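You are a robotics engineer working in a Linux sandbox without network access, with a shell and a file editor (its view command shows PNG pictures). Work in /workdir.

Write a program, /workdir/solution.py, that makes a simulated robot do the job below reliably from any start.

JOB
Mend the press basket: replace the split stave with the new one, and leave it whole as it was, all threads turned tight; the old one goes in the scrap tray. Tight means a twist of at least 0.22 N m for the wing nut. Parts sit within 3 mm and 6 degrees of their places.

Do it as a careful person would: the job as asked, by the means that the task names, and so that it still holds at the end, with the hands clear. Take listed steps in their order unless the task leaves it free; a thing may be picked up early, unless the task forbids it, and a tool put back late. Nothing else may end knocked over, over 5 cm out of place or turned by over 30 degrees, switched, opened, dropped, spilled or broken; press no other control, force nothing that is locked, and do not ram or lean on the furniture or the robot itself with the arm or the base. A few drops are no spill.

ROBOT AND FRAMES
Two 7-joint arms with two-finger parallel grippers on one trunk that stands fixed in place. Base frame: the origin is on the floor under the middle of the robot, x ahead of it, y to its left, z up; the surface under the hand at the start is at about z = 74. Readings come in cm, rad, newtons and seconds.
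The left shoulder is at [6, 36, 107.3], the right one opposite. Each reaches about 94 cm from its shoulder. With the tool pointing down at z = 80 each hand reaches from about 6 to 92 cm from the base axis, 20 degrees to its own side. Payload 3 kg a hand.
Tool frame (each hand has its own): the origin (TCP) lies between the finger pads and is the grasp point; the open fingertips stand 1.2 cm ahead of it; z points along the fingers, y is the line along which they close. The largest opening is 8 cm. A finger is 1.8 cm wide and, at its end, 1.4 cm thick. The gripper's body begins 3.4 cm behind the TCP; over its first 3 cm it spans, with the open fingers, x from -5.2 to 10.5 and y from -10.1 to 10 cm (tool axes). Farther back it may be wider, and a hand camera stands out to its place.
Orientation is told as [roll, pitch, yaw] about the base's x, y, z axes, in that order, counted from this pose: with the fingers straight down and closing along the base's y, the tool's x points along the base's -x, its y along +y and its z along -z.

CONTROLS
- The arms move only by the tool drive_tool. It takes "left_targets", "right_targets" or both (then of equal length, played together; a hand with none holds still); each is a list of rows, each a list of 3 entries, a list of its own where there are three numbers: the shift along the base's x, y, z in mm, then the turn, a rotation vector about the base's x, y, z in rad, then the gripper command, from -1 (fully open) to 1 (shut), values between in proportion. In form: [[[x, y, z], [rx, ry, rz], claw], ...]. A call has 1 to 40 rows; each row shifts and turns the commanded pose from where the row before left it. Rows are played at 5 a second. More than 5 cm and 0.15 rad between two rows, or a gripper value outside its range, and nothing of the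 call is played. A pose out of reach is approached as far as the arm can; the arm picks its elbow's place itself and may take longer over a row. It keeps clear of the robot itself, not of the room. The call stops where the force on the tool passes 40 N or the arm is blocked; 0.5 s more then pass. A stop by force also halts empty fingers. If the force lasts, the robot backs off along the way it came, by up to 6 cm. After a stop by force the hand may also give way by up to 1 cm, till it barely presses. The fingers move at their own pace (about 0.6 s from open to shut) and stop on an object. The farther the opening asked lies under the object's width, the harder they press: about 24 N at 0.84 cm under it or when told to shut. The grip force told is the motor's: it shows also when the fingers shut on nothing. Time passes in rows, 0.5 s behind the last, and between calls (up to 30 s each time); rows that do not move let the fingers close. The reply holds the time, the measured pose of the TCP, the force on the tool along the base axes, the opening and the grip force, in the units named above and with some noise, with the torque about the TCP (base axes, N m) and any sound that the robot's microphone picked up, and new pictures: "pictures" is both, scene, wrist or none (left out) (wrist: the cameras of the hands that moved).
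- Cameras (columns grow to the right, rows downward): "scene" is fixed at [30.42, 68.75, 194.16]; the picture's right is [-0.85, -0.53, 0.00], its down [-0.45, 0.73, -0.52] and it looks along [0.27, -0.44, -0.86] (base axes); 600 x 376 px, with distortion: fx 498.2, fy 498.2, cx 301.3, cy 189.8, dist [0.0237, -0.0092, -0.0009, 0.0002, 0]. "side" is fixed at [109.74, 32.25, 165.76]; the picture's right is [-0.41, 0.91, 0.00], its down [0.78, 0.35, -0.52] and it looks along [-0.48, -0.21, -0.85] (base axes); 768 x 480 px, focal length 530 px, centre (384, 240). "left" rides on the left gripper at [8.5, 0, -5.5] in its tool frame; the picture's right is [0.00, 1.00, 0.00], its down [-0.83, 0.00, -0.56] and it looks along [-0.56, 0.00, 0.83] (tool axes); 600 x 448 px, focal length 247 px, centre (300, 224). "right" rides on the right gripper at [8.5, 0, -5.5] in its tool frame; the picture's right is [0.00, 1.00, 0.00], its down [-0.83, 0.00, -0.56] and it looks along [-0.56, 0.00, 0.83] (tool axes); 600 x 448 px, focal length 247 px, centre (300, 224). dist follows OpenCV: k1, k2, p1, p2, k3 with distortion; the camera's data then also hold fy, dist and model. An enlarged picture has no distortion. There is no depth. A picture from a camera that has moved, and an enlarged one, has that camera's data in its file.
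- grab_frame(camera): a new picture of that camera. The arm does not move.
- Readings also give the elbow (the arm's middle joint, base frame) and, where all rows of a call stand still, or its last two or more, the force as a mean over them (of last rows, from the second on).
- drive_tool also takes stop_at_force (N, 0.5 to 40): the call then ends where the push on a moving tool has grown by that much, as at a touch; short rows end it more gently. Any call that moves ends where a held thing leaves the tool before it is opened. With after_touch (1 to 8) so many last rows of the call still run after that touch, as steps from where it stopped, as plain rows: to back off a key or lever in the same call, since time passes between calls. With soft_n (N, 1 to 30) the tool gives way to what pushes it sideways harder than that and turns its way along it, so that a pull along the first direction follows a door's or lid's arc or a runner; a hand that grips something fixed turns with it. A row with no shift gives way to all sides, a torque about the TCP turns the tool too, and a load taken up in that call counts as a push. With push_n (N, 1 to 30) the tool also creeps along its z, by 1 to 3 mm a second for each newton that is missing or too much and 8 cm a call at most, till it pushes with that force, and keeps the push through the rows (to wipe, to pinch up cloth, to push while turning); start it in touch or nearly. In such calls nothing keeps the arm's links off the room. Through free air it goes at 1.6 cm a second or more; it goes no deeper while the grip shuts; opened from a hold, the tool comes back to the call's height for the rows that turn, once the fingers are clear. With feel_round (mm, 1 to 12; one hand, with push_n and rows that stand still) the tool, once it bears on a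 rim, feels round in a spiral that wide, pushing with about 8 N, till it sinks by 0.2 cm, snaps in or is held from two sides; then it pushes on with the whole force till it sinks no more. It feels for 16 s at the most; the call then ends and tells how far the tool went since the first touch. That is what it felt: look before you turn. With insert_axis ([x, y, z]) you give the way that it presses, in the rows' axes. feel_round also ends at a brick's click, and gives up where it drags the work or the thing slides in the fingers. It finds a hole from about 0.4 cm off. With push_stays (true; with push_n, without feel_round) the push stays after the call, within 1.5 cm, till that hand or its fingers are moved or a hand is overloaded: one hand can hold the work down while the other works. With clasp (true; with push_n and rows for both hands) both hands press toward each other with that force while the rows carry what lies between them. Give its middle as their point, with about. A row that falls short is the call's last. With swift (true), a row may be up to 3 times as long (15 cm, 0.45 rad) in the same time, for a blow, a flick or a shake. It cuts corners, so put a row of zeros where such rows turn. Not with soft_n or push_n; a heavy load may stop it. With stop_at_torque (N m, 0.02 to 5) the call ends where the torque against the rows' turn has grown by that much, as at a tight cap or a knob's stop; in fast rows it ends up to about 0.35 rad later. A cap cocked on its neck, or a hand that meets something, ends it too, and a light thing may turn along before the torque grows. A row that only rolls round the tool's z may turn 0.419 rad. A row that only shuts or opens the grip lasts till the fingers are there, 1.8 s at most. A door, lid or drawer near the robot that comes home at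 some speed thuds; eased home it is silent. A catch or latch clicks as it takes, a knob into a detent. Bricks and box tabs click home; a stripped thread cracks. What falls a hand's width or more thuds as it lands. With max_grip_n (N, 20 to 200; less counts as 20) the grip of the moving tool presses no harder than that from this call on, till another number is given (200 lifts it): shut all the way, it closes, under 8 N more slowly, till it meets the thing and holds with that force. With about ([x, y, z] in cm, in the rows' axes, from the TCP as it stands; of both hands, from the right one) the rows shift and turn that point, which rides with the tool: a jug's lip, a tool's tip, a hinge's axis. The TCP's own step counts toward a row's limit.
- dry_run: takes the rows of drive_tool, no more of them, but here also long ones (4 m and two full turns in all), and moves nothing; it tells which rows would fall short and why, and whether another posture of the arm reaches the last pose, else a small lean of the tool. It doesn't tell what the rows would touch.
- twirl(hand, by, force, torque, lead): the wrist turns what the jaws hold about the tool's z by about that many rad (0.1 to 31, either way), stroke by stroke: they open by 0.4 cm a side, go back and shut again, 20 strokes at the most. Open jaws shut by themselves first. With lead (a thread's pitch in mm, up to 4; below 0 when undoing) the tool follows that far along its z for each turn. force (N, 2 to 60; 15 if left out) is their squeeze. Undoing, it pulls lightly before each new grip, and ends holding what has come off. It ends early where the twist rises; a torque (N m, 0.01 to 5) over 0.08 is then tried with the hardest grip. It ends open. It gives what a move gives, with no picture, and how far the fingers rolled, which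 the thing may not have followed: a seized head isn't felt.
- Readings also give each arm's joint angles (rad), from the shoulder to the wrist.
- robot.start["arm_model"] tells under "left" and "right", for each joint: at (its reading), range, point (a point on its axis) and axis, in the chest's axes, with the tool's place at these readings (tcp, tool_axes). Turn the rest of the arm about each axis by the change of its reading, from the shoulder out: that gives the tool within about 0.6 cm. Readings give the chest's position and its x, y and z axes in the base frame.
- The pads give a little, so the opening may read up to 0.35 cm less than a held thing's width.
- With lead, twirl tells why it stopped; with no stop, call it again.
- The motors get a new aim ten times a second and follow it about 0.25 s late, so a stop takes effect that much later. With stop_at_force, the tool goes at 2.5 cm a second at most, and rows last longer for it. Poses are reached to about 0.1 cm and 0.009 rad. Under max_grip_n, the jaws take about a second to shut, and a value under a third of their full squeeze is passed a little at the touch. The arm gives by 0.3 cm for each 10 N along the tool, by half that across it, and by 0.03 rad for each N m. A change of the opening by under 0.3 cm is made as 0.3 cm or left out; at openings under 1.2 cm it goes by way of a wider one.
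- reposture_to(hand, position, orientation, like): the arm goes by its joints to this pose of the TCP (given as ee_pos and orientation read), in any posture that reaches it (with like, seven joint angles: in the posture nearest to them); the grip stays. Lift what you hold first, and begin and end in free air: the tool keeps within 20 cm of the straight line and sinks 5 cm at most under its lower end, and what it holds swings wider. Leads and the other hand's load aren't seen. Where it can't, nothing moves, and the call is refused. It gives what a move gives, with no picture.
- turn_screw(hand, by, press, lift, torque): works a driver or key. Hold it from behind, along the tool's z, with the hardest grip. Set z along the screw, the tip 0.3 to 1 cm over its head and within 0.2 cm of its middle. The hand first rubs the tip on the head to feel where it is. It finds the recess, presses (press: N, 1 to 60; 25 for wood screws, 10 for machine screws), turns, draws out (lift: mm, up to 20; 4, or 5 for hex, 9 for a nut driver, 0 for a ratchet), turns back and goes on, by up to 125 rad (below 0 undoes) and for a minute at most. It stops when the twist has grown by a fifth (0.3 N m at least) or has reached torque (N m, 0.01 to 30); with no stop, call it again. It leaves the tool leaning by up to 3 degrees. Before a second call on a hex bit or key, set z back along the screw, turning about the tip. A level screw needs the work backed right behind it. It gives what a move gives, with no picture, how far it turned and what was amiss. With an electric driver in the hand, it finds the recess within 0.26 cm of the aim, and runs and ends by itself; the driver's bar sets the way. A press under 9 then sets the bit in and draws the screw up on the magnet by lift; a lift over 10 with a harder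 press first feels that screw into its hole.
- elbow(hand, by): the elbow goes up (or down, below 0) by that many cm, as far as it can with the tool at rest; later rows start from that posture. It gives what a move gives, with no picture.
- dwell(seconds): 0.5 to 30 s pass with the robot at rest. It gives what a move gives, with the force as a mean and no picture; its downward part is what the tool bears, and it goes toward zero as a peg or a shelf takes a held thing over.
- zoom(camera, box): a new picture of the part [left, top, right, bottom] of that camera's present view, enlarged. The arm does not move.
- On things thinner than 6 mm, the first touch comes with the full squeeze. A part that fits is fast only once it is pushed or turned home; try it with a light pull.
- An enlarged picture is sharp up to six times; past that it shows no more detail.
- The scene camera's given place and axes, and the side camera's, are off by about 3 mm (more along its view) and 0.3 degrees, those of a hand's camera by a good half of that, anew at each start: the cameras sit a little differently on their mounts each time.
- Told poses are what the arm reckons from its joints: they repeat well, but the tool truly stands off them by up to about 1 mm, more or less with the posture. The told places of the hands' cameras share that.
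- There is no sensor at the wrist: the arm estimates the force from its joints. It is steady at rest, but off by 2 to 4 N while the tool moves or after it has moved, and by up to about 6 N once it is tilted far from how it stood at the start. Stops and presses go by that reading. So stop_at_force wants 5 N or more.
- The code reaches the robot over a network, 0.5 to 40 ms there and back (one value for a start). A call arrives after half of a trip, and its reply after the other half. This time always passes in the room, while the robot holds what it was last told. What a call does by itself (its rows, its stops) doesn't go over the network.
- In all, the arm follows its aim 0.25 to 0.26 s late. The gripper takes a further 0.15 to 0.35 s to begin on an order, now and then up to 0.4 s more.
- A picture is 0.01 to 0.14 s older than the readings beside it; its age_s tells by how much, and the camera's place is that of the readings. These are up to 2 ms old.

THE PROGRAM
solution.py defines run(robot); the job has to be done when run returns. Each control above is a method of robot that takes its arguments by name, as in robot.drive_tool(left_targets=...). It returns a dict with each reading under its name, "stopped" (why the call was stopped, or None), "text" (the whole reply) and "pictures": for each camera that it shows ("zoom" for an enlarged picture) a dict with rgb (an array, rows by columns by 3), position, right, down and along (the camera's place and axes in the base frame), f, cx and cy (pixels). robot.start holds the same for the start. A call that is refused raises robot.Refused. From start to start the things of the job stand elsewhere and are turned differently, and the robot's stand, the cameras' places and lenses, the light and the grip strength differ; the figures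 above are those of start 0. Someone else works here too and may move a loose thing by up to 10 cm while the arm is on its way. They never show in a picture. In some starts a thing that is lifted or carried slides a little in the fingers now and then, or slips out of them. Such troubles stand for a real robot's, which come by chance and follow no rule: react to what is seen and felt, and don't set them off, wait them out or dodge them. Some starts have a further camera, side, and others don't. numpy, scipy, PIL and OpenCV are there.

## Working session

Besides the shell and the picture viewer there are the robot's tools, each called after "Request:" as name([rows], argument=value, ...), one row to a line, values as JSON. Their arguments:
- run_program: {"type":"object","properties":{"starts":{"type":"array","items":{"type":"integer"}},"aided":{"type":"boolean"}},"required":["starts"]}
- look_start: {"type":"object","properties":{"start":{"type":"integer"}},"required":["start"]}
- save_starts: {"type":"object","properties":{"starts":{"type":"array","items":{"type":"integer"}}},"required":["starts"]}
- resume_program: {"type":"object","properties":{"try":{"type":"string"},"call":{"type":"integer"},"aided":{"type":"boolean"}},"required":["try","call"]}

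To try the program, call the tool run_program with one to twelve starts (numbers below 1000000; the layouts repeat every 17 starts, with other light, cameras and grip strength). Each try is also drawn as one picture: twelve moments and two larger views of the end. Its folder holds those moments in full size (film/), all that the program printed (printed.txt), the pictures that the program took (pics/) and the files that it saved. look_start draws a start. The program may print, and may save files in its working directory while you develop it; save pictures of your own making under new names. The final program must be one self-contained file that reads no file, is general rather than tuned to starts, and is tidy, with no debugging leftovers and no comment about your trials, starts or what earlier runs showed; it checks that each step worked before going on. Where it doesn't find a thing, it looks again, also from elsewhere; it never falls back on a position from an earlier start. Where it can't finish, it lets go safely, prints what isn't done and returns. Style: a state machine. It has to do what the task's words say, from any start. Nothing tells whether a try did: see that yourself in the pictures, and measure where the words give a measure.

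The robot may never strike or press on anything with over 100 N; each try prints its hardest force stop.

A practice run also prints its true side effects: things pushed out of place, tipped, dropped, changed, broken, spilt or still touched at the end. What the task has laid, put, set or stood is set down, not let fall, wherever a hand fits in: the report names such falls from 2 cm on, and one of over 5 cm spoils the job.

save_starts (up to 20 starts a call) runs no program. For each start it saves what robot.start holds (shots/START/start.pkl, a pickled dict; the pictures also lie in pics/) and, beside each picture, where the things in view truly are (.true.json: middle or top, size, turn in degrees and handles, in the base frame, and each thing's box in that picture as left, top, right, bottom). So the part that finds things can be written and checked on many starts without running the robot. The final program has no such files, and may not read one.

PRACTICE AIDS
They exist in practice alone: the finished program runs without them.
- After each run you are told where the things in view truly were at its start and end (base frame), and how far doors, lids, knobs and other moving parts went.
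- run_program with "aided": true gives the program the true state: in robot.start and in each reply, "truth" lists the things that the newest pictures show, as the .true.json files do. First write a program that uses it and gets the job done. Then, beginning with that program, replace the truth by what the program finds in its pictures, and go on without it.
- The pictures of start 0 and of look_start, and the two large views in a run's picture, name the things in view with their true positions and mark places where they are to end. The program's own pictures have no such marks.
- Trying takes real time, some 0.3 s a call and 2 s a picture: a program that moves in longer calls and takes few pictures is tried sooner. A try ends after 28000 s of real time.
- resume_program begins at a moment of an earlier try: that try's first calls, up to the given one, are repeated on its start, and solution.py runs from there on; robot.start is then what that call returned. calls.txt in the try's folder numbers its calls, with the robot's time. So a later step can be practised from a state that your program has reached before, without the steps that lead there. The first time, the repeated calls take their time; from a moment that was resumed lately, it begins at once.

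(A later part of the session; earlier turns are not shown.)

```bash
cd /workdir && cat src/50_arm.py src/60_bench.py
```

```text
# --------------------------------------------------------------------------------------
# Arms
# --------------------------------------------------------------------------------------
class Trouble(Exception):
    """A step did not work out."""


class Slipped(Trouble):
    """The held thing left the fingers."""


class Link:
    """The robot, with its newest readings."""

    def __init__(self, robot):
        self.robot = robot
        self.readings = robot.start

    def call(self, control, **arguments):
        try:
            reply = getattr(self.robot, control)(**arguments)
        except self.robot.Refused as refusal:
            raise Trouble(f"{control} was refused: {refusal}") from refusal
        if "left_ee_pos" in reply:
            self.readings = reply
        return reply


class Arm:
    """One hand with its camera. Moves are collected as rows and then played."""
    UPPER_ARM, FOREARM, WRIST_HEIGHT, WRIST_OFFSET = 32.7, 39.2, 20.7, 8.8
    CAMERA = Pose((8.5, 0, -5.5), np.array([[0, -0.827, -0.562], [1, 0, 0], [0, -0.562, 0.827]]))
    FOCAL, PICTURE = 247.0, np.array([600, 448])

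    def __init__(self, link, side):
        self.link, self.side = link, side
        start = link.robot.start
        model = start["arm_model"][side]
        self.shoulder = np.array(start["chest position"]) + np.array(model["point"][1]) @ np.array(start["chest axes"])
        self.roll_middle = -np.mean(model["range"][6]) * np.sign(np.dot(model["axis"][6], model["tool_axes"][2]))
        self.goal = self.pose
        self.claw = -1.0
        self.rows = []
        self.load = None          # the part in the fingers
        self.hold = None          # its pose in the tool's frame
        self.hold_width = 0.0
        self.mount = np.zeros(6)  # how the camera sits, against its told place
        self.calibrated = False
        self.table_tone = np.zeros(3)

    # Readings and reach
    def read(self, name):
        return self.link.readings[f"{self.side}_{name}"]

    @property
    def pose(self):
        return Pose(self.read("ee_pos"), Rotation.from_euler("xyz", self.read("orientation")).as_matrix() @ TOOL_DOWN)

    @property
    def twist(self):
        return float(self.read("torque")[2])

    @property
    def width(self):
        return float(self.read("grip_width"))

    def heading(self, point):
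        return bearing(point - self.shoulder)

    def wrist(self, pose):
        """Where the wrist would be at this pose, from the shoulder."""
        axis = pose.R[:, 2]
        span = pose.p - self.WRIST_HEIGHT * axis - self.shoulder
        return span - self.WRIST_OFFSET * unit(span - (span @ axis) * axis)

    def spare_reach(self, pose):
        """How many cm the arm has left when the tool is at this pose."""
        return self.UPPER_ARM + self.FOREARM - length(self.wrist(pose))

    def wrist_turn(self, pose):
        """About how far the last joint would stand from the middle of its range, anticlockwise."""
        span = length(self.wrist(pose))
        along = unit(self.wrist(pose))
        cosine = min(1, (self.FOREARM ** 2 + span ** 2 - self.UPPER_ARM ** 2) / (2 * self.FOREARM * span))
        forearm = cosine * along - math.sqrt(1 - cosine ** 2) * unit(Z - along[2] * along)
        return wrap(-math.atan2(forearm @ pose.R[:, 1], -forearm @ pose.R[:, 0]) - self.roll_middle)

    def facing(self, point, yaw, wrist_turn=0.0):
        """Fingers down at the point, with this yaw or its opposite, whichever suits the wrist."""
        poses = [Pose(point, pointing(yaw + half)) for half in (0, PI)]
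        return min(poses, key=lambda pose: abs(self.wrist_turn(pose) - wrist_turn))

    def drawn_in(self, pose):
        """The pose, brought nearer if it would all but stretch the arm."""
        while self.spare_reach(pose) < 3:
            pose = pose.shifted(-flat(self.heading(pose.p)))
        return pose

    # Rows
    def step(self, shift=(0, 0, 0), rotation=(0, 0, 0), pace=4.0, turn_pace=0.14):
        shift, rotation = np.array(shift, float), np.array(rotation, float)
        count = max(1, math.ceil(max(length(shift) / pace, length(rotation) / turn_pace) - 1e-9))
        self.rows += [[(10 * shift / count).tolist(), (rotation / count).tolist(), self.claw]] * count
        self.goal = Pose(self.goal.p + shift, turn(rotation) @ self.goal.R)
        return self

    def roll(self, angle, turn_pace=0.4):
        """Turns about the tool's axis, anticlockwise as seen from the wrist."""
        return self.step(rotation=-angle * self.goal.R[:, 2], turn_pace=turn_pace)

    def rest(self, rows=1):
        for _ in range(rows):
            self.step()
        return self

    def jaws(self, width):
        self.claw = float(np.clip(1 - width / 4, -1, 1))
        return self.rest()

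    def move(self, pose, pace=4.0):
        """A straight line to the pose, turning the way round that the wrist allows."""
        start = self.goal
        swing = self.wrist_turn(pose) - self.wrist_turn(start) + wrap(self.heading(pose.p) - self.heading(start.p))
        x, y, z, w = Rotation.from_matrix(pose.R @ start.R.T).as_quat()
        swing += wrap(2 * math.atan2(z, w) - swing)
        lean = turn_vector(turn(-swing * Z) @ pose.R @ start.R.T)
        count = max(1, math.ceil(max(length(pose.p - start.p) / pace, math.hypot(swing, length(lean)) / 0.135)))
        for share in np.arange(1, count + 1) / count:
            R = turn(share * swing * Z) @ turn(share * lean) @ start.R
            self.step((pose.p - start.p) / count, turn_vector(R @ self.goal.R.T), 4.9, 0.149)
        return self

    def play(self, **stops):
        """Plays the collected rows; tells whether one of the stops cut them short."""
        rows, self.rows = self.rows, []
        stopped = None
        while rows and not stopped:
            stopped = self.link.call("drive_tool", **{f"{self.side}_targets": rows[:40]}, **stops)["stopped"]
            rows = rows[40:]
        miss = self.goal.inverse() * self.pose
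        short = length(miss.p) > 0.8 or length(turn_vector(miss.R)) > 0.08
        if stopped or short:
            self.goal = self.pose
        if self.load and self.width < self.hold_width - 0.7:
            raise Slipped(f"the {self.load.name} slipped out of the fingers")
        if stopped and not stops:
            raise Trouble(f"the {self.side} arm was {stopped}")
        if short and not stopped:
            raise Trouble(f"the {self.side} arm fell short of its pose")
        return bool(stopped)

    # Skills
    def travel(self, pose, clear_z):
        """Goes to the pose, keeping the fingers and their load above clear_z on the way across."""
        if self.spare_reach(pose) < 0:
            raise Trouble(f"a pose is out of the {self.side} arm's reach")
        if length((pose.p - self.goal.p)[:2]) > 2.5:
            hang = length(self.hold.p) + 1 if self.load and self.load.long else 2.0
            for point in (self.goal.p, pose.p):
                over = np.append(point[:2], max(point[2], clear_z + hang))
                if length(over - self.goal.p) > 0.1:
                    self.move(Pose(over, pose.R if point is pose.p else self.goal.R))
        self.move(pose).rest().play()
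        self.goal = self.pose

    def look(self, point=None, span=None):
        """A view from the hand; enlarged, if asked, to about span cm round the point."""
        tool = self.pose
        share = 1.0
        if span:
            seen = (tool * self.CAMERA).inverse()(point)
            share = float(np.clip(span * self.FOCAL / seen[2] / self.PICTURE[1], 1 / 6, 1))
        if share > 0.9:
            reply = self.link.call("grab_frame", camera=self.side)
        else:
            half = share * self.PICTURE / 2
            middle = np.clip(self.PICTURE / 2 + self.FOCAL * seen[:2] / seen[2], half, self.PICTURE - half)
            reply = self.link.call("zoom", camera=self.side, box=[round(v) for v in (*(middle - half), *(middle + half))])
        blockers = [finger_shape(self.width).placed(tool)]
        if self.load:
            blockers.append(self.load.shape.placed(tool * self.hold))
        return View(next(iter(reply["pictures"].values())), self.mount, self.table_tone, blockers)

    def pinch(self, pose, width, what):
        """Comes down on the pose from above with open jaws, and shuts them on something this wide."""
        self.move(Pose(np.append(pose.p[:2], self.goal.p[2]), pose.R)).play()
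        if self.move(pose, pace=0.5).play(stop_at_force=9):
            raise Trouble(f"the fingers met something on the way to the {what}")
        self.jaws(0).rest().play()
        if abs(self.width - width) > 0.4:
            raise Trouble(f"the fingers did not shut properly on the {what}")

    def carry(self, part):
        self.load, self.hold, self.hold_width = part, self.pose.inverse() * part.pose, self.width

    def check_hold(self):
        """Measures how the load sits in the fingers."""
        part, tool = self.load, self.pose
        expected = tool * self.hold
        view = self.look(expected(part.middle), part.span)
        view.blockers = view.blockers[:1]
        fit = fit_shape([view], part.shape, expected, part.play_in_hand, 0.5)
        if fit.support < 0.45:
            shifts = [a * tool.R[:, 0] + b * tool.R[:, 2] for a in (-0.5, 0, 0.5) for b in (0, 0.6)]
            tries = [tool * Pose(R=turn(swing * Y)) * tool.inverse() * expected.shifted(shift)
                     for shift in shifts for swing in (-0.25, 0, 0.25)]
            fit = best_fit([view], part.shape, tries, part.play_in_hand, 0.6)
        if fit.support < 0.35:
            return False
        self.hold = tool.inverse() * fit.pose
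        return True

    def tool_for(self, pose):
        """The tool's pose that puts the load at this pose."""
        return pose * self.hold.inverse()

    def lower(self, pose, force=6, beyond=0.7):
        """Lowers the load to the pose until it bears; gives how much higher than that it stopped."""
        goal = self.tool_for(pose)
        self.move(Pose(np.append(goal.p[:2], self.goal.p[2]), goal.R)).play()
        touched = self.goal.p[2] > goal.p[2] + 1.2 and self.move(goal.shifted(0.8 * Z), 0.5).play(stop_at_force=force + 2)
        touched = touched or self.move(goal.shifted(-beyond * Z), 0.2).play(stop_at_force=force)
        return self.pose.p[2] - goal.p[2] if touched else -beyond

    def release(self, rise=4.5):
        """Opens the jaws a little and draws them straight up."""
        if self.load:
            self.load.pose = self.pose * self.hold
        self.load = None
        self.jaws(min(8.0, self.width + 1.6)).rest().step(rise * Z, pace=1.5).play()


# --------------------------------------------------------------------------------------
# The bench: what is known to be where, and how to find it
# --------------------------------------------------------------------------------------
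TOLD_LEVEL = 74.0
CLEAR = 15.5  # over the table, nothing that the hands cross is higher
ON_TABLE = (1.0, 1.0, 0.08, 0.0, 0.0, 0.3)


class Part:
    def __init__(self, name, shape, play_in_hand=None):
        self.name, self.shape, self.play_in_hand = name, shape, play_in_hand
        self.pose = None
        low, high = shape.edges.point.min(0), shape.edges.point.max(0)
        self.middle = (low + high) / 2
        self.radius = float(max(high[:2]))
        self.span = length(high - low) + 2.5
        self.long = high[2] - low[2] > 5


class Bench:
    def __init__(self, robot):
        link = Link(robot)
        self.arms = [Arm(link, "left"), Arm(link, "right")]
        self.arm = None
        self.level = TOLD_LEVEL
        self.basket = Part("basket", PAN)
        self.tray = Part("scrap tray", TRAY)
        self.holder = Part("new stave", STAVE + HOLDER)
        self.hoop = Part("hoop", HOOP, (0.4, 0.05, 0.3, 0.03, 0.1, 0.03))
        self.nuts = [Part("wing nut", NUT, (0.03, 0.15, 0.15, 0.1, 0.02, 0.05)) for _ in RODS_AT]
        self.staves = [Part("stave", STAVE) for _ in SLOTS]
        self.old = Part("split stave", OLD_STAVE, (0.4, 0.05, 0.4, 0.02, 0.12, 0.02))
        self.new = Part("new stave", STAVE, self.old.play_in_hand)
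        self.mounted = {}  # the parts on the basket, with their poses in its frame
        self.parked = []
        self.room = None
        self.mount(self.hoop, HOOP_ON_BASKET)
        for rod, nut in enumerate(self.nuts):
            self.mount(nut, on_rod(rod, NUT_SEAT))
        for stave, slot in zip(self.staves, SLOTS):
            self.mount(stave, slot)

    def mount(self, part, pose):
        self.mounted[part] = pose
        self.basket.shape = self.basket_without()

    def unmount(self, part):
        del self.mounted[part]
        self.basket.shape = self.basket_without()

    def basket_without(self, *left_out):
        return sum((part.shape.placed(pose) for part, pose in self.mounted.items() if part not in left_out), PAN)

    # Hands
    def take_hand(self, *points):
        """Puts the hand to work that reaches these points best."""
        def ease(arm):
            spare = min(arm.spare_reach(Pose(point, TOOL_DOWN)) for point in points)
            return min(spare, 4) + (0.5 if arm is self.arm else 0)
        return self.put_to_work(max(self.arms, key=ease))

    def put_to_work(self, arm):
        if arm is not self.arm:
            for other in self.arms:
                if other is not arm:
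                    self.withdraw(other)
            self.arm = arm
        return arm

    def withdraw(self, arm):
        aside = (36, math.copysign(45, arm.shoulder[1]), self.level + 38)
        arm.travel(Pose(aside, pointing(0)), self.level + CLEAR + 8)

    def go(self, pose):
        self.arm.travel(pose, self.level + CLEAR)

    # Looking
    def survey_views(self, ahead):
        """One view of the whole table from each hand."""
        views = []
        for arm in self.arms:
            vantage = Pose((ahead, math.copysign(24, arm.shoulder[1]), self.level + 42), pointing(0, 0.1))
            arm.travel(vantage, self.level + CLEAR + 8)
            view = arm.look()
            tones, shown = view.spread(tone_of(view.image), level_grid((68, 10), 45, 1.0, self.level)[33:58])
            view.table_tone = arm.table_tone = np.median(tones[shown], 0)
            views.append(view)
        self.arm = None
        return views

    def pick_out(self, part, views, centre, radius, slack=ON_TABLE):
        """Looks for a standing part round centre in the views; tells whether it is there."""
        fits = identify(views, part.shape, Pose(), centre, radius, slack)
        if not fits or fits[0].support < 0.5:
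            return False
        found = fits[0].pose
        if part.pose and abs(wrap(found.yaw - part.pose.yaw)) > PI / 2:
            found = found * upright((0, 0, 0), PI)
        part.pose = found
        return True

    def search(self, part):
        """Looks for a part that is not where it was, from above and from both sides."""
        arm, last = self.arm, part.pose.p
        views = []
        for aside in (0, 14, -14):
            heading = arm.heading(last)
            above = last + aside * flat(heading + PI / 2) - 8 * flat(heading)
            self.go(arm.drawn_in(Pose(np.append(above[:2], self.level + 34), pointing(heading))))
            views.append(arm.look())
            if self.pick_out(part, views[-2:], last, 18 + 8 * len(views)):
                return
        raise Trouble(f"the {part.name} is not to be seen")

    def sight(self, part, vantage):
        """Measures a standing part from vantage(its pose), following it if it has moved; gives the view."""
        for _ in range(4):
            self.go(vantage(part.pose))
            view = self.arm.look(part.pose(part.middle), part.span)
            fit = fit_shape([view], part.shape, part.pose, ON_TABLE, 0.8)
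            if fit.support < 0.45:
                self.search(part)
                continue
            change = part.pose.inverse() * fit.pose
            part.pose = fit_shape([view], part.shape, fit.pose, ON_TABLE, 0.3).pose
            if length(change.p) < 1.0 and abs(change.yaw) < 0.2:
                return view
        raise Trouble(f"the {part.name} could not be measured")

    def overview(self, basket):
        return self.arm.drawn_in(Pose(basket(21 * Z), pointing(self.arm.heading(basket.p))))

    def calibrate(self):
        """Finds how the camera sits on the working hand, from three turned views of the basket."""
        arm, basket = self.arm, self.basket
        if arm.calibrated:
            return
        views = [self.sight(basket, self.overview)]
        turned = 0.0
        for wrist_turn in (-1.3, 1.0) if arm.roll_middle < 0 else (1.3, -1.0):
            arm.roll(wrist_turn - turned).rest(2).play()
            turned = wrist_turn
            views.append(arm.look(basket.pose(basket.middle), basket.span))
        fit = fit_shape(views, basket.shape, basket.pose, (1.0, 1.0, 0.2, 0, 0, 0.1), 0.6,
                        mount_slack=(0.2, 0.2, 0.2, 0.004, 0.004, 0.004))
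        if fit.support < 0.5:
            raise Trouble("the views of the basket do not agree")
        basket.pose, arm.mount, arm.calibrated = fit.pose, fit.mount, True

    def measure_on_basket(self, part, view, tries, slack, reach=0.5):
        """Fits a mounted part by itself, starting from poses in the basket's frame."""
        basket = self.basket.pose
        others = [self.basket_without(part).placed(basket)]
        fit = best_fit([view], part.shape, [basket * pose for pose in tries], slack, reach, others)
        part.pose = fit.pose
        return fit._replace(pose=basket.inverse() * fit.pose)

    def measure_stave(self, stave, view):
        """How far the top of a stave leans from its place."""
        slot = self.mounted[stave]
        tries = [slot.nudged((0, 0, 0, lean, 0, 0)) for lean in (0, -0.11, 0.11)]
        fit = self.measure_on_basket(stave, view, tries, (0.03, 0.03, 0.03, 0.05, 0.02, 0.02))
        return fit.support, length(fit.pose(STAVE_LENGTH * Z) - slot(STAVE_LENGTH * Z))

    # Room on the table
    def map_table(self, views):
        """Notes how far each spot of the table is from its edge and from the things on it."""
        grid = level_grid((62, 0), 85, 1.0, self.level)
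        bare = cv2.blur(colour_from_above(views, "table", grid, np.max), (3, 3)) > 0.55
        labels, _ = ndimage.label(ndimage.binary_opening(bare, iterations=2))
        bare = labels == 1 + np.bincount(labels.ravel(), minlength=2)[1:].argmax()
        if not bare.any():
            raise Trouble("the table is not to be seen")
        top = cv2.fillConvexPoly(np.zeros(bare.shape, np.uint8), cv2.convexHull(cv2.findNonZero(np.uint8(bare))), 1) > 0
        things = ndimage.binary_opening(top & ~bare, np.ones((3, 3)))
        self.room = grid, ndimage.distance_transform_edt(bare), ndimage.distance_transform_edt(~things)

    def free_spot(self, part):
        """A spot near the basket with room for the part and for the hand that sets it down."""
        grid, to_edge, to_things = self.room

        def distance(point):
            return np.linalg.norm((grid - point)[..., :2], axis=2)

        from_shoulder = distance(self.arm.shoulder)
        margins = [to_edge - part.radius - 6, to_things - part.radius - 12, from_shoulder - 32, 72 - from_shoulder,
                   distance(self.basket.pose.p) - PAN_RADIUS - part.radius - 13]
        margins += [distance(other.pose.p) - other.radius - part.radius - 6 for other in self.parked]
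        margin = np.minimum(np.min(margins, 0), 0)
        best = np.unravel_index(np.argmax(20 * margin - distance(self.basket.pose.p)), margin.shape)
        if margin[best] < -4:
            raise Trouble(f"there is no room on the table for the {part.name}")
        return np.append(grid[best][:2], self.level)
```

```bash
cd /workdir && cat src/70_scrap.py src/80_job.py; cat dev/build.sh dev/devlog.py
```

```text
# --------------------------------------------------------------------------------------
# Laying a stave down: its foot is stood on the tray, and it then tips over between the pads
# --------------------------------------------------------------------------------------
TIPPING = [(0.7, 0.7), (0.85, 0.7), (1.0, 0.6), (1.15, 0.5), (1.3, 0.4), (1.45, 0.3)]  # stave's lean, tool's pitch
HAND_BODY = np.array([[x, y, z] for z in (-3.4, -8, -13) for x in (-5.2, 0, 5.2) for y in (-10, -5, 0, 5, 10)]
                     + [[10.5, y, z] for y in (-3, 3) for z in (-3.4, -8)] + list(circle(6, -20, 8)))
FINGER_TIPS = rectangle(0.9, 3.2, 0.0)


def tipping_path(hold, middle, yaw):
    """Tool poses that leave the held stave lying with its middle at this point, its top toward yaw."""
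    if hold.R[0, 0] > 0:
        hold = hold * upright((0, 0, 0), PI)
    lean_in_hand = math.atan2(-hold.R[0, 2], -hold.R[2, 2])
    first = max(TIPPING[0][0], lean_in_hand)
    stages = [(first, first - lean_in_hand)] + [(a, b) for a, b in TIPPING if a > first and a - b > lean_in_hand]
    pivot = middle - (STAVE_LENGTH / 2 - 0.3) * flat(yaw)
    path = []
    for lean, pitch in stages:
        corners = (Pose(R=pointing(yaw, lean - lean_in_hand)) * hold)(STAVE_CORNERS)
        foot = corners[STAVE_CORNERS[:, 2] < 1]
        low = foot[foot[:, 2] < foot[:, 2].min() + 0.3].mean(0)
        path.append(Pose(pivot - np.append(low[:2], corners[:, 2].min()), pointing(yaw, pitch)))
    return path


def plan_laying(bench, arm, hold):
    """The way of laying the stave in the tray that leaves the most margin: (margin, path)."""
    tray, level = bench.tray.pose, bench.level
    to_tray = tray.inverse()
    posts = [(bench.basket.pose.p, PAN_RADIUS, ROD_TOP), (bench.holder.pose.p, 3.0, 11.0)]
    plans = []
    for yaw in tray.yaw + np.arange(24) * PI / 12:
        for offset in ((x, y, TRAY_FLOOR) for x in (0, -1.5, 1.5) for y in (0, -1.5, 1.5)):
            middle = tray(offset)
            path = tipping_path(hold, middle, yaw)
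            ends = [middle + side * STAVE_LENGTH / 2 * flat(yaw) + b * flat(yaw + PI / 2)
                    for side in (1, -1) for b in (-0.7, 0.7)]
            inside = (TRAY_HALF - 0.7 - abs(to_tray(np.vstack([ends, path[-1](FINGER_TIPS)]))[:, :2])).min()
            body = np.vstack([pose(HAND_BODY) for pose in (path[0], path[-1])])
            clear = min(np.maximum(np.linalg.norm((body - at)[:, :2], axis=1) - radius, body[:, 2] - level - height).min()
                        for at, radius, height in posts)
            poses = (path[0], path[-1], path[0].shifted(14 * Z))
            margins = [2 * inside, clear - 1, min(arm.spare_reach(pose) for pose in poses) - 0.5,
                       8 * (2.7 - max(abs(arm.wrist_turn(pose)) for pose in poses))]
            plans.append((min(margins) + 0.05 * np.minimum(margins, 6).sum(), path))
    return max(plans, key=lambda plan: plan[0])


# --------------------------------------------------------------------------------------
# The job
# --------------------------------------------------------------------------------------
NUT_GRIP, HOOP_GRIP, STAVE_GRIP = 1.7, 1.45, 8.9  # the TCP's height over each part's foot
NUT_OPENING, HOOP_OPENING, STAVE_OPENING = 5.6, 4.5, 3.4
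BY_HUB, BY_WINGS = 0.0, PI / 2  # the tool's yaw against the nut's
TIGHT_AIM = 0.6  # N m: well over the 0.22 asked, as the arm's estimate of the twist is coarse
RETRIES = 4


class Job(Bench):
    """Each state does one step, checks it, and returns the state that follows."""

    def __init__(self, robot):
        super().__init__(robot)
        self.rod = 0
        self.slot = None
        self.loosened = set()
        self.undone = ["the split stave is not in the scrap tray", "the new stave is not in the basket",
                       "the basket is not whole with both wing nuts tight"]

    @property
    def nut(self):
        return self.nuts[self.rod]

    def survey(self):
        views = []
        for ahead in (52, 64, 40):
            views = self.survey_views(ahead)
            middle = np.array([62, 0, self.level])
            if not self.pick_out(self.basket, views, middle, 55, (1.0, 1.0, 1.0, 0, 0, 0.3)):
                continue
            self.level = middle[2] = self.basket.pose.p[2]
            if self.pick_out(self.tray, views, middle, 55) and self.pick_out(self.holder, views, middle + HOLDER_SEAT * Z, 55):
                self.map_table(views)
                return self.unscrew
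        raise Trouble("the basket, the new stave and the scrap tray were not all found")

    # The wing nuts
    def sight_nut(self, grip, wrist_turn):
        """Measures the nut on its rod from just above; gives the tool's pose for this grip."""
        arm, nut = self.arm, self.nut

        def vantage(basket):
            place = basket * self.mounted[nut]
            return arm.facing(place(5.6 * Z), place.yaw + grip, wrist_turn)

        for _ in range(3):
            self.sight(self.basket, vantage)
            place = self.mounted[nut]
            view = arm.look((self.basket.pose * place)(nut.middle), nut.span)
            fit = self.measure_on_basket(nut, view, turned_copies(place, 8), (0.2, 0.2, 0.3, 0, 0, 0.3), 0.6)
            if fit.support < 0.5 or length((fit.pose.p - place.p)[:2]) > 0.4:
                raise Trouble("the wing nut is not to be seen on its rod")
            self.mount(nut, on_rod(self.rod, fit.pose.p[2], fit.pose.yaw))
            goal = arm.facing(nut.pose(NUT_GRIP * Z), nut.pose.yaw + grip, arm.wrist_turn(arm.goal))
            if abs(arm.wrist_turn(goal) - wrist_turn) < PI / 2 + 0.1:
                break
        arm.jaws(NUT_OPENING)
        return goal

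    def let_nut_go(self, grip):
        """Leaves the nut on its rod, and notes how it is turned there."""
        on_basket = self.basket.pose.inverse() * upright(self.arm.pose.p - NUT_GRIP * Z, self.arm.pose.yaw - grip)
        self.mount(self.nut, on_rod(self.rod, on_basket.p[2], on_basket.yaw))
        self.arm.jaws(NUT_OPENING).rest().step(3.9 * Z, pace=2).play()

    def nut_comes_off(self):
        """A light pull tells whether the thread still holds the nut."""
        arm = self.arm
        seat, height = arm.goal, arm.pose.p[2]
        arm.step(0.2 * Z).rest().play()
        if arm.pose.p[2] - height > 0.12 and not arm.step(1.4 * Z, pace=0.25).play(stop_at_force=8):
            return True
        arm.move(seat).play()
        return False

    def unscrew(self):
        arm = self.take_hand((self.basket.pose * self.mounted[self.nut]).p)
        self.calibrate()
        if self.nut not in self.loosened:
            arm.pinch(self.sight_nut(BY_HUB, -0.9), NUT_HUB, "wing nut")
            seized = arm.roll(1.7, 0.2).rest().play(stop_at_torque=1.1)
            self.let_nut_go(BY_HUB)
            if seized:
                raise Trouble("the wing nut does not turn")
            self.loosened.add(self.nut)
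        arm.pinch(self.sight_nut(BY_WINGS, -1.0), NUT_SPAN, "wing nut")
        to_go = (NUT_PERCH - self.mounted[self.nut].p[2]) / THREAD_PITCH * 2
        stroke = PI / 2 - arm.wrist_turn(arm.goal)
        for count in range(22):
            arm.roll(stroke).rest().play()
            if count > min(to_go - 4, 9) and self.nut_comes_off():
                self.nut.pose = upright(arm.pose(NUT_GRIP * Z), arm.pose.yaw - BY_WINGS)
                arm.carry(self.nut)
                self.unmount(self.nut)
                return self.park_nut
            rise = THREAD_PITCH * stroke / (2 * PI) if count < to_go else 0.0
            arm.jaws(NUT_OPENING).roll(-PI).step(rise * Z).jaws(0).rest().play()
            stroke = PI
            if abs(arm.width - NUT_SPAN) > 0.3:
                raise Trouble("the wing nut did not follow the fingers")
        raise Trouble("the wing nut does not come off")

    def park(self, part):
        """Sets the load down on a free spot of the table."""
        arm = self.arm
        spot = self.free_spot(part)
        turned = (arm.pose * arm.hold).yaw - arm.heading(arm.pose.p)
        place = upright(spot, arm.heading(spot) + turned)
        self.go(arm.tool_for(place).shifted(2.5 * Z))
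        arm.check_hold()
        if abs(arm.lower(place)) > 0.6:
            raise Trouble(f"the {part.name} did not come to rest on the table")
        arm.release()
        part.pose = upright(np.append(part.pose.p[:2], self.level), part.pose.yaw)
        self.parked.append(part)

    def park_nut(self):
        self.park(self.nut)
        if self.rod == 0:
            self.rod = 1
            return self.unscrew
        return self.lift_hoop

    # The hoop
    def hoop_grip(self, hoop, side, above=0.0):
        return self.arm.facing(hoop((0, side * STAVE_CIRCLE, HOOP_GRIP + above)), hoop.yaw)

    def near_side(self):
        """Which of the hoop's two sides, as it sits on the basket, faces the robot."""
        return -1 if self.basket.pose.R[:, 1] @ self.basket.pose.p > 0 else 1

    def lift_hoop(self):
        side = self.near_side()
        arm = self.take_hand(self.basket.pose((0, side * STAVE_CIRCLE, HOOP_SEAT)))
        self.calibrate()
        view = self.sight(self.basket, lambda basket: self.hoop_grip(basket * HOOP_ON_BASKET, side, 4.5))
        if self.measure_on_basket(self.hoop, view, [HOOP_ON_BASKET], (0.2, 0.2, 0.2, 0, 0, 0.03)).support < 0.45:
            raise Trouble("the hoop is not to be seen on the basket")
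        arm.jaws(HOOP_OPENING).pinch(self.hoop_grip(self.hoop.pose, side), HOOP_WALL, "hoop")
        if arm.step(2.6 * Z, pace=0.4).play(stop_at_force=12):
            raise Trouble("the hoop sticks")
        self.hoop.pose = self.hoop.pose.shifted(2.6 * Z)
        arm.carry(self.hoop)
        self.unmount(self.hoop)
        return self.park_hoop

    def park_hoop(self):
        self.park(self.hoop)
        return self.find_split_stave

    # The staves
    def stave_grip(self, stave, above=0.0):
        return self.arm.facing(stave(STAVE_GRIP * Z) + above * Z, stave.yaw)

    def find_split_stave(self):
        view = self.sight(self.basket, self.overview)
        tops = np.array([(self.basket.pose * slot)(rectangle(0.7, 0.2, STAVE_LENGTH)) for slot in SLOTS])
        sound = view.spread(view.colour("wood"), tops)[0].mean(1)
        order = np.argsort(sound)
        if sound[order[1]] - sound[order[0]] < 0.3:
            raise Trouble("no one stave stands out as the split one")
        self.slot = int(order[0])
        self.unmount(self.staves[self.slot])
        self.mount(self.old, SLOTS[self.slot])
        return self.pull_stave

    def pull_stave(self):
        slot = SLOTS[self.slot]

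        def ease(arm):
            at_basket = arm.spare_reach(Pose((self.basket.pose * slot)(STAVE_GRIP * Z), TOOL_DOWN))
            return min(at_basket, plan_laying(self, arm, Pose(STAVE_GRIP * Z, TOOL_DOWN))[0], 4) + 0.5 * (arm is self.arm)

        arm = self.put_to_work(max(self.arms, key=ease))
        self.calibrate()
        view = self.sight(self.basket, lambda basket: self.stave_grip(basket * slot, 6.5))
        if self.measure_stave(self.old, view)[0] < 0.3:
            self.old.pose = self.basket.pose * slot
        arm.jaws(STAVE_OPENING).pinch(self.stave_grip(self.old.pose), STAVE_THICKNESS, "split stave")
        arm.carry(self.old)
        self.unmount(self.old)
        if arm.step(2.0 * Z, pace=0.4).play(stop_at_force=12):
            raise Trouble("the split stave sticks")
        arm.step(11.5 * Z, pace=1.5).play()
        return self.scrap_stave

    def scrap_stave(self):
        arm = self.arm

        def vantage(tray):
            above = np.append(tray.p[:2], self.level + CLEAR + STAVE_LENGTH) - 5 * flat(arm.heading(tray.p))
            return arm.drawn_in(Pose(above, pointing(arm.heading(tray.p))))

        self.sight(self.tray, vantage)
        arm.check_hold()
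        margin, path = plan_laying(self, arm, arm.hold)
        if margin < 0:
            raise Trouble("there is no way to lay the stave in the tray")
        arm.move(Pose(np.append(path[0].p[:2], arm.goal.p[2] - 3), path[0].R)).move(path[0].shifted(3.6 * Z), 3).play()
        arm.move(path[0].shifted(-1.0 * Z), 0.4).play(stop_at_force=6)
        if abs(arm.pose.p[2] - path[0].p[2]) > 0.8:
            raise Trouble("the split stave did not come down on the tray's floor")
        for pose in path[1:]:
            arm.move(pose, 0.5)
        arm.rest().play()
        arm.release(14)
        self.undone.pop(0)
        return self.take_new_stave

    def take_new_stave(self):
        arm = self.take_hand(self.holder.pose(STAVE_GRIP * Z), (self.basket.pose * SLOTS[self.slot])(STAVE_GRIP * Z))
        self.calibrate()
        view = self.sight(self.holder, lambda holder: self.stave_grip(holder, 6.0))
        self.new.pose = fit_shape([view], STAVE, self.holder.pose, (0.05, 0.05, 0.05, 0.05, 0.02, 0.03), 0.5).pose
        arm.jaws(STAVE_OPENING).pinch(self.stave_grip(self.new.pose), STAVE_THICKNESS, "new stave")
        arm.carry(self.new)
        if arm.step(2.4 * Z, pace=0.4).play(stop_at_force=12):
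            raise Trouble("the new stave sticks in its holder")
        arm.step(4 * Z, pace=2).rest().play()
        arm.check_hold()
        return self.set_new_stave

    def place_for(self, pose):
        """The pose for the load, or the same turned by half a turn, whichever suits the wrist."""
        arm = self.arm
        return min((pose, pose * upright((0, 0, 0), PI)), key=lambda place: abs(arm.wrist_turn(arm.tool_for(place))))

    def set_new_stave(self):
        arm, slot = self.arm, SLOTS[self.slot]
        self.sight(self.basket, lambda basket: arm.tool_for(self.place_for(basket * slot)).shifted(12.5 * Z))
        arm.check_hold()
        if abs(arm.lower(self.place_for(self.basket.pose * slot))) > 0.35:
            raise Trouble("the new stave did not go into its pocket")
        arm.release()
        self.mount(self.new, slot)
        self.staves[self.slot] = self.new
        return self.straighten_staves

    def straighten_staves(self):
        """A stave left leaning would miss the groove under the hoop."""
        for _ in range(6):
            view = self.sight(self.basket, self.overview)
            supports, leans = zip(*(self.measure_stave(stave, view) for stave in self.staves))
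            if supports[self.slot] < 0.3:
                raise Trouble("the new stave is not to be seen in the basket")
            if max(leans) < 0.35:
                self.undone.pop(0)
                return self.take_hoop
            place = self.basket.pose * SLOTS[int(np.argmax(leans))]
            arm = self.take_hand(place(STAVE_GRIP * Z))
            self.go(self.stave_grip(place, 4.5))
            arm.jaws(4.8).pinch(self.stave_grip(place), STAVE_THICKNESS, "leaning stave")
            arm.release()
        raise Trouble("the staves do not stay upright")

    def take_hoop(self):
        side = self.near_side()
        arm = self.take_hand(self.hoop.pose((0, side * STAVE_CIRCLE, 0)), self.basket.pose((0, side * STAVE_CIRCLE, HOOP_SEAT)))
        self.calibrate()
        self.sight(self.hoop, lambda hoop: self.hoop_grip(hoop, side, 8.0))
        arm.jaws(HOOP_OPENING).move(self.hoop_grip(self.hoop.pose, side, 3.5))
        arm.pinch(self.hoop_grip(self.hoop.pose, side), HOOP_WALL, "hoop")
        arm.carry(self.hoop)
        self.parked.remove(self.hoop)
        arm.step(5 * Z, pace=1.5).rest().play()
        arm.check_hold()
        return self.seat_hoop

    def seat_hoop(self):
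        arm = self.arm
        self.sight(self.basket, lambda basket: arm.tool_for(basket * HOOP_ON_BASKET).shifted(4.6 * Z))
        arm.check_hold()
        if abs(arm.lower(self.basket.pose * HOOP_ON_BASKET, 8)) > 0.35:
            raise Trouble("the hoop did not go down over the rods and the staves")
        arm.release()
        self.mount(self.hoop, HOOP_ON_BASKET)
        view = self.sight(self.basket, self.overview)
        fit = self.measure_on_basket(self.hoop, view, [HOOP_ON_BASKET], (0.2, 0.2, 0.3, 0.03, 0.03, 0.03))
        if fit.support < 0.45 or fit.pose.p[2] + STAVE_CIRCLE * fit.pose.tilt > HOOP_SEAT + 0.3:
            raise Trouble("the hoop does not sit level")
        self.rod = 0
        return self.take_nut

    def take_nut(self):
        nut = self.nut
        arm = self.take_hand(nut.pose.p, (self.basket.pose * on_rod(self.rod, NUT_PERCH)).p)
        self.calibrate()
        self.sight(nut, lambda place: arm.facing(place(6.0 * Z), place.yaw + BY_WINGS))
        grip = arm.facing(nut.pose(NUT_GRIP * Z), nut.pose.yaw + BY_WINGS, arm.wrist_turn(arm.goal))
        arm.jaws(NUT_OPENING).pinch(grip, NUT_SPAN, "wing nut")
        arm.carry(nut)
        self.parked.remove(nut)
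        return self.perch_nut

    def perch_nut(self):
        """Sets the nut on the tip of its rod."""
        arm, nut = self.arm, self.nut

        def place_on(basket):
            at = (basket * on_rod(self.rod, NUT_PERCH)).p
            return self.place_for(upright(at, basket.yaw))

        self.sight(self.basket, lambda basket: arm.tool_for(place_on(basket)).shifted(3.6 * Z))
        arm.check_hold()
        tip = self.basket.pose * on_rod(self.rod, 0)
        fit = fit_shape([arm.look(tip(ROD_TOP * Z), 4.0)], ROD_TIP, tip, (0.1, 0.1, 0, 0, 0, 0), 0.25)
        place = place_on(self.basket.pose)
        if fit.support > 0.5:
            place = place.shifted(fit.pose.p - tip.p)
        if abs(arm.lower(place)) > 0.35:
            raise Trouble("the wing nut did not go onto its rod")
        arm.release(3.9)
        on_basket = self.basket.pose.inverse() * nut.pose
        self.mount(nut, on_rod(self.rod, NUT_PERCH, on_basket.yaw))
        return self.tighten

    def nip_up(self, idle):
        """Turns on in small steps while the nut resists; gives the twist that it ends with."""
        arm, twists = self.arm, []
        while arm.wrist_turn(arm.goal) > -2.6:
            arm.roll(-0.025 if twists and twists[-1] > TIGHT_AIM else -0.05).rest().play()
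            twists.append(arm.twist - idle)
            if len(twists) >= 3 and not 0.1 < np.mean(twists[-3:]) < TIGHT_AIM:
                break
        return np.mean(twists[-3:]) if len(twists) >= 3 else 0.0

    def tighten(self):
        arm = self.take_hand((self.basket.pose * self.mounted[self.nut]).p)
        self.calibrate()
        arm.pinch(self.sight_nut(BY_HUB, 1.0), NUT_HUB, "wing nut")
        to_go = self.mounted[self.nut].p[2] - NUT_SEAT
        grip = arm.goal
        end = arm.wrist_turn(grip) + PI / 2
        idle = [arm.twist]
        for _ in range(22):
            arm.step(-0.12 * Z).play()
            left = end
            while left > 0.05:
                before = arm.goal.yaw
                stopped = arm.roll(-left, 0.4 if to_go > 0.2 else 0.2).rest().play(stop_at_torque=0.45)
                if not stopped:
                    break
                twist = self.nip_up(np.median(idle))
                if twist >= TIGHT_AIM:
                    self.let_nut_go(BY_HUB)
                    return self.check_nut
                left -= (before - arm.goal.yaw + 0.1) % (2 * PI) - 0.1
            sunk = min(THREAD_PITCH * end / (2 * PI), max(to_go, 0))
            to_go -= sunk
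            grip = Pose(grip.p - sunk * Z, turn((PI - end) * Z) @ grip.R)
            back = (grip.yaw - arm.goal.yaw) % (2 * PI)
            arm.jaws(NUT_OPENING).roll(back).move(grip).play()
            idle.append(arm.twist)
            arm.jaws(0).rest().play()
            end = PI
            if abs(arm.width - NUT_HUB) > 0.7:
                raise Trouble("the wing nut did not follow the fingers")
        raise Trouble("the wing nut does not get tight")

    def check_nut(self):
        self.sight_nut(BY_HUB, self.arm.wrist_turn(self.arm.goal))
        if self.mounted[self.nut].p[2] > NUT_SEAT + 0.3:
            raise Trouble("the wing nut has jammed above the hoop")
        if self.rod == 0:
            self.rod = 1
            return self.take_nut
        self.undone.pop(0)
        return None

    # The machine
    def recover(self, state, trouble):
        """Frees the hand after a step that failed, and tells where to go on."""
        arm = self.arm
        if arm:
            arm.rows = []
            arm.goal = arm.pose
            if isinstance(trouble, Slipped):
                arm.load = None
                raise trouble
            if arm.load:
                arm.step(4 * Z, pace=1).play()
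            else:
                arm.release()
        return state

    def work(self):
        state, failures = self.survey, Counter()
        try:
            while state:
                try:
                    state = state()
                except Trouble as trouble:
                    print(f"{state.__name__}: {trouble}")
                    failures[state.__name__] += 1
                    if failures[state.__name__] > RETRIES:
                        raise
                    state = self.recover(state, trouble)
        except Trouble:
            print("Not done: " + "; ".join(self.undone))
        for arm in self.arms:
            arm.rows, arm.goal = [], arm.pose
            self.withdraw(arm)


def run(robot):
    Job(robot).work()
#!/bin/sh
# build.sh [final | extra files]
cd /workdir
if [ "$1" = final ]; then cat src/[0-9]*.py > solution.py; else
cat src/[0-9]*.py > solution.py
echo "STATES_FOR_LOG='survey unscrew park_nut lift_hoop park_hoop find_split_stave pull_stave scrap_stave check_scrap take_new_stave set_new_stave straighten_staves take_hoop seat_hoop check_hoop take_nut perch_nut tighten check_nut recover calibrate search'.split()" >> solution.py
cat dev/devlog.py "$@" >> solution.py; fi
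python -m pyflakes solution.py 2>/dev/null; python -c "import ast;ast.parse(open('solution.py').read())"


# ---- development logging (not part of the final program)
import pickle, time, sys, traceback
LOG=open('log.txt','w')
def log(*a): print(*a,file=LOG,flush=True)
_call=Link.call
def _r(v,n=2): return np.round(np.asarray(v,float),n).tolist()
def _logged(self,control,**k):
    Link.last=self
    r=_call(self,control,**k); self.n=getattr(self,'n',0)+1
    if 'truth' in r: self.truth=r['truth']
    if 'left_ee_pos' in r:
        hs=[h for h in('left','right') if h+'_targets' in k or k.get('hand')==h] or ['left']
        for h in hs:
            g=lambda n:r[h+'_'+n]
            extra=[l[:200] for l in r['text'].split('\n') if not l.startswith(('left_','right_','chest','time_s','stopped in')) and 'joints allow' not in l]
            log('#%d'%self.n,h[0],'t',r['time_s'],g('ee_pos'),g('orientation'),'F',g('force'),'T',g('torque')[2],'w',g('grip_width'),'q7',g('joint angles')[6],{a:b for a,b in k.items() if 'targets' not in a} or '',(r['stopped'] or '')[:130],extra or '')
    elif r.get('pictures'): self.pic=dict(next(iter(r['pictures'].values())))
    return r
Link.call=_logged
_look=Arm.look
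def _looked(self,*a,**k):
    v=_look(self,*a,**k); p=self.link.pic; who=sys._getframe(1).f_code.co_name
    p.update(tag=who,tcp=self.pose.p,R=self.pose.R,width=self.width,hand=self.side,truth=getattr(self.link,'truth',None),mount=self.mount,tone=self.table_tone,
             load=self.load and self.load.name,hold=self.load and (self.hold.p,self.hold.R))
    p['jpg']=cv2.imencode('.png',p.pop('rgb'))[1]
    pickle.dump(p,open('pic_%03d_%s.pkl'%(self.link.n,who),'wb'))
    log('#%d'%self.link.n,'look',who,'f',round(v.focal),[(t['name'],t.get('centre',t.get('top')),t['yaw'],t.get('tilt')) for t in (p['truth'] or []) if t['name']!='stave' or t.get('tilt')])
    return v
Arm.look=_looked
def _wrapfit(name):
    f=globals()[name]
    def g(*a,**k):
        t0=time.process_time(); r=f(*a,**k); who=sys._getframe(1).f_code.co_name
        if who not in('best_fit','identify','<listcomp>') :
            for x in (r if isinstance(r,list) else [r]):
                log('     ',name,who,_r(x.pose.p),'yaw %.1f tilt %.1f sup %.2f n %d'%(math.degrees(x.pose.yaw),math.degrees(x.pose.tilt),x.support,x.count),_r(x.mount,4) if x.mount.any() else '','%.1fs'%(time.process_time()-t0))
        return r
    globals()[name]=g
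for _n in('fit_shape','best_fit','identify'): _wrapfit(_n)
def _wrapstate(cls,name,show=False):
    f=getattr(cls,name)
    def g(self,*a,**k):
        if not show: log('==',name)
        try: r=f(self,*a,**k)
        except Trouble as e:
            if not show: log('!!',name,e)
            raise
        if show: log('      ->',name,r if not isinstance(r,np.ndarray) else _r(r),(_r(self.hold.p),_r(turn_vector(self.hold.R@TOOL_DOWN),3)) if name=='check_hold' else '')
        return r
    g.__name__=name; setattr(cls,name,g)
import inspect as _i
for _n in STATES_FOR_LOG: 
    if hasattr(Job,_n): _wrapstate(Job,_n)
for _c,_n in((Arm,'lower'),(Arm,'check_hold'),(Job,'nip_up'),(Bench,'free_spot'),(Bench,'measure_stave'),(Job,'nut_comes_off')): _wrapstate(_c,_n,True)
_run=run
def run(robot):
    try: _run(robot)
    except Exception: log(traceback.format_exc()); raise
    log('END')
```

Request:
run_program(starts=[0,1,2,3], aided=true)

```text
start 0: the program ran to its end; ended at 435 s after 204 calls; force stops 0; side effects: none; picture: runs/010_start0/film.png
truly, at the start (base frame, cm): juice pan middle [69.5, 13.3, 80.4], turned -108.0 degrees; new stave middle [62.3, 36.3, 79.8], turned -88.0 degrees; stave middle [63.9, 11.5, 80.0], turned -72.0 degrees; stave middle [66.0, 8.6, 80.0], turned -36.0 degrees; stave middle [69.4, 7.5, 80.0], turned 0.0 degrees; stave middle [72.9, 8.6, 80.0], turned 36.0 degrees; stave middle [75.0, 11.5, 80.0], turned 72.0 degrees; stave middle [75.0, 15.0, 80.0], turned 108.0 degrees; stave middle [72.9, 18.0, 80.0], turned 144.0 degrees; stave middle [69.5, 19.1, 80.0], turned 180.0 degrees; stave middle [66.1, 18.0, 80.0], turned -144.0 degrees; top hoop middle [69.5, 13.3, 84.6], turned -108.0 degrees; wing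 nut middle [72.1, 21.4, 86.6], turned -108.0 degrees; wing nut middle [66.8, 5.1, 86.6], turned -108.0 degrees; split stave middle [64.0, 15.1, 80.0], turned -108.0 degrees; basket scrap top [68.7, -14.2, 74.4], turned -53.0 degrees
truly, at the end (base frame, cm): juice pan middle [69.4, 13.3, 80.4], turned -108.0 degrees; new stave middle [63.9, 15.1, 80.0], turned -108.0 degrees; stave middle [63.9, 11.5, 80.0], turned -72.0 degrees; stave middle [66.0, 8.7, 80.0], turned -36.0 degrees; stave middle [69.4, 7.5, 80.0], turned 0.0 degrees; stave middle [72.8, 8.7, 80.0], turned 36.0 degrees; stave middle [74.9, 11.6, 80.0], turned 72.0 degrees; stave middle [74.9, 15.1, 80.0], turned 108.0 degrees; stave middle [72.8, 18.0, 80.0], turned 144.0 degrees; stave middle [69.4, 19.1, 80.0], turned -180.0 degrees; stave middle [66.0, 18.0, 80.0], turned -144.0 degrees; top hoop middle [69.4, 13.4, 84.6], turned -108.0 degrees; wing nut middle [70.0, 41.2, 75.2], turned -59.0 degrees; wing nut middle [57.9, 52.8, 75.2], turned 154.0 degrees; split stave middle [68.8, -14.2, 75.7], turned 118.0 degrees; basket scrap top [68.7, -14.2, 74.4], turned -53.0 degrees
perch_nut: the wing nut slipped out of the fingers
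Not done: the basket is not whole with both wing nuts tight

start 1: the program ran to its end; ended at 403 s after 192 calls; force stops 0; side effects: none; picture: runs/010_start1/film.png
truly, at the start (base frame, cm): juice pan middle [43.8, 2.7, 80.4], turned -64.0 degrees; new stave middle [53.0, 23.0, 79.8], turned -101.0 degrees; stave middle [41.0, -2.4, 80.0], turned -28.0 degrees; stave middle [44.6, -3.1, 80.0], turned 8.0 degrees; stave middle [47.8, -1.5, 80.0], turned 44.0 degrees; stave middle [49.5, 1.6, 80.0], turned 80.0 degrees; stave middle [49.0, 5.2, 80.0], turned 116.0 degrees; stave middle [46.5, 7.8, 80.0], turned 152.0 degrees; stave middle [43.0, 8.4, 80.0], turned -172.0 degrees; stave middle [39.8, 6.9, 80.0], turned -136.0 degrees; stave middle [38.1, 3.7, 80.0], turned -100.0 degrees; top hoop middle [43.8, 2.7, 84.6], turned -64.0 degrees; wing nut middle [40.1, 10.5, 86.6], turned -64.0 degrees; wing nut middle [47.5, -5.1, 86.6], turned -64.0 degrees; split stave middle [38.6, 0.2, 80.0], turned -64.0 degrees; basket scrap top [64.7, -25.3, 74.4], turned -91.0 degrees
truly, at the end (base frame, cm): juice pan middle [43.7, 2.7, 80.4], turned -65.0 degrees; new stave middle [38.4, 0.3, 80.0], turned -64.0 degrees; stave middle [40.9, -2.4, 80.0], turned -29.0 degrees; stave middle [44.4, -3.1, 80.0], turned 7.0 degrees; stave middle [47.7, -1.6, 80.0], turned 43.0 degrees; stave middle [49.4, 1.6, 80.0], turned 79.0 degrees; stave middle [49.0, 5.1, 80.0], turned 115.0 degrees; stave middle [46.5, 7.8, 80.0], turned 151.0 degrees; stave middle [43.0, 8.4, 80.0], turned -173.0 degrees; stave middle [39.8, 6.9, 80.0], turned -137.0 degrees; stave middle [38.0, 3.8, 80.0], turned -101.0 degrees; top hoop middle [53.7, 36.4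, 74.8], turned 2.0 degrees; wing nut middle [41.9, -23.0, 75.2], turned 76.0 degrees; wing nut middle [40.9, 35.1, 75.2], turned 133.0 degrees; split stave middle [64.7, -26.3, 75.7], turned 57.0 degrees; basket scrap top [64.7, -25.3, 74.4], turned -91.0 degrees
seat_hoop: the hoop slipped out of the fingers
Not done: the basket is not whole with both wing nuts tight

start 2: the program ran to its end; ended at 687 s after 355 calls; force stops 0; side effects: none; picture: runs/010_start2/film.png
truly, at the start (base frame, cm): juice pan middle [65.0, 11.4, 80.4], turned -48.0 degrees; new stave middle [48.9, 36.1, 79.8], turned -99.0 degrees; stave middle [63.8, 5.8, 80.0], turned -12.0 degrees; stave middle [67.4, 6.2, 80.0], turned 24.0 degrees; stave middle [70.1, 8.6, 80.0], turned 60.0 degrees; stave middle [70.8, 12.1, 80.0], turned 96.0 degrees; stave middle [69.3, 15.3, 80.0], turned 132.0 degrees; stave middle [66.2, 17.1, 80.0], turned 168.0 degrees; stave middle [62.6, 16.7, 80.0], turned -156.0 degrees; stave middle [60.0, 14.3, 80.0], turned -120.0 degrees; stave middle [59.3, 10.8, 80.0], turned -84.0 degrees; top hoop middle [65.0, 11.4, 84.6], turned -48.0 degrees; wing nut middle [59.2, 17.8, 86.6], turned -48.0 degrees; wing nut middle [70.8, 5.1, 86.6], turned -48.0 degrees; split stave middle [60.7, 7.5, 80.0], turned -48.0 degrees; basket scrap top [64.2, -16.3, 74.4], turned -86.0 degrees
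truly, at the end (base frame, cm): juice pan middle [64.9, 11.4, 80.4], turned -48.0 degrees; new stave middle [60.6, 7.5, 80.0], turned -48.0 degrees; stave middle [63.7, 5.7, 80.0], turned -12.0 degrees; stave middle [67.3, 6.1, 80.0], turned 24.0 degrees; stave middle [70.7, 12.0, 80.0], turned 96.0 degrees; stave middle [69.2, 15.3, 80.0], turned 132.0 degrees; stave middle [66.1, 17.1, 80.0], turned 168.0 degrees; stave middle [62.5, 16.7, 80.0], turned -156.0 degrees; stave middle [59.9, 14.3, 80.0], turned -120.0 degrees; stave middle [59.1, 10.8, 80.0], turned -84.0 degrees; top hoop middle [65.0, 11.4, 84.6], turned -48.0 degrees; wing nut middle [59.1, 17.8, 86.6], turned 103.0 degrees; wing nut middle [70.7, 5.0, 86.6], turned 104.0 degrees; split stave middle [64.4, -16.0, 75.7], turned 34.0 degrees; basket scrap top [64.2, -16.3, 74.4], turned -86.0 degrees; stave rest middle [48.9, 36.1, 75.3], turned -99.0 degrees

start 3: the program ran to its end; ended at 713 s after 381 calls; force stops 0; side effects: none; picture: runs/010_start3/film.png
truly, at the start (base frame, cm): juice pan middle [67.6, 12.5, 80.4], turned -94.0 degrees; new stave middle [66.6, 33.2, 79.8], turned -87.0 degrees; stave middle [62.7, 9.5, 80.0], turned -58.0 degrees; stave middle [65.4, 7.1, 80.0], turned -22.0 degrees; stave middle [69.0, 6.9, 80.0], turned 14.0 degrees; stave middle [72.0, 8.8, 80.0], turned 50.0 degrees; stave middle [73.4, 12.1, 80.0], turned 86.0 degrees; stave middle [72.5, 15.6, 80.0], turned 122.0 degrees; stave middle [69.8, 17.9, 80.0], turned 158.0 degrees; stave middle [66.2, 18.1, 80.0], turned -166.0 degrees; stave middle [63.2, 16.3, 80.0], turned -130.0 degrees; top hoop middle [67.6, 12.5, 84.6], turned -94.0 degrees; wing nut middle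 [68.3, 21.1, 86.6], turned -94.0 degrees; wing nut middle [67.0, 3.9, 86.6], turned -94.0 degrees; split stave middle [61.8, 13.0, 80.0], turned -94.0 degrees; basket scrap top [76.3, -13.1, 74.4], turned -100.0 degrees
truly, at the end (base frame, cm): juice pan middle [67.7, 12.5, 80.4], turned -95.0 degrees; new stave middle [61.9, 13.0, 80.0], turned -95.0 degrees; stave middle [62.7, 9.5, 80.0], turned -59.0 degrees; stave middle [65.4, 7.2, 80.0], turned -23.0 degrees; stave middle [69.0, 6.9, 80.0], turned 13.0 degrees; stave middle [72.1, 8.7, 80.0], turned 49.0 degrees; stave middle [73.4, 12.0, 80.0], turned 85.0 degrees; stave middle [72.6, 15.5, 80.0], turned 121.0 degrees; stave middle [69.9, 17.9, 80.0], turned 157.0 degrees; stave middle [66.3, 18.1, 80.0], turned -167.0 degrees; stave middle [63.3, 16.3, 80.0], turned -131.0 degrees; top hoop middle [67.7, 12.5, 84.6], turned -94.0 degrees; wing nut middle [68.4, 21.1, 86.6], turned 63.0 degrees; wing nut middle [67.0, 3.9, 86.6], turned -120.0 degrees; split stave middle [75.1, -13.0, 75.7], turned 164.0 degrees; basket scrap top [76.3, -13.1, 74.4], turned -100.0 degrees
take_hoop: the fingers met something on the way to the hoop
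perch_nut: the wing nut did not go onto its rod
perch_nut: the wing nut did not go onto its rod
perch_nut: the wing nut did not go onto its rod
```

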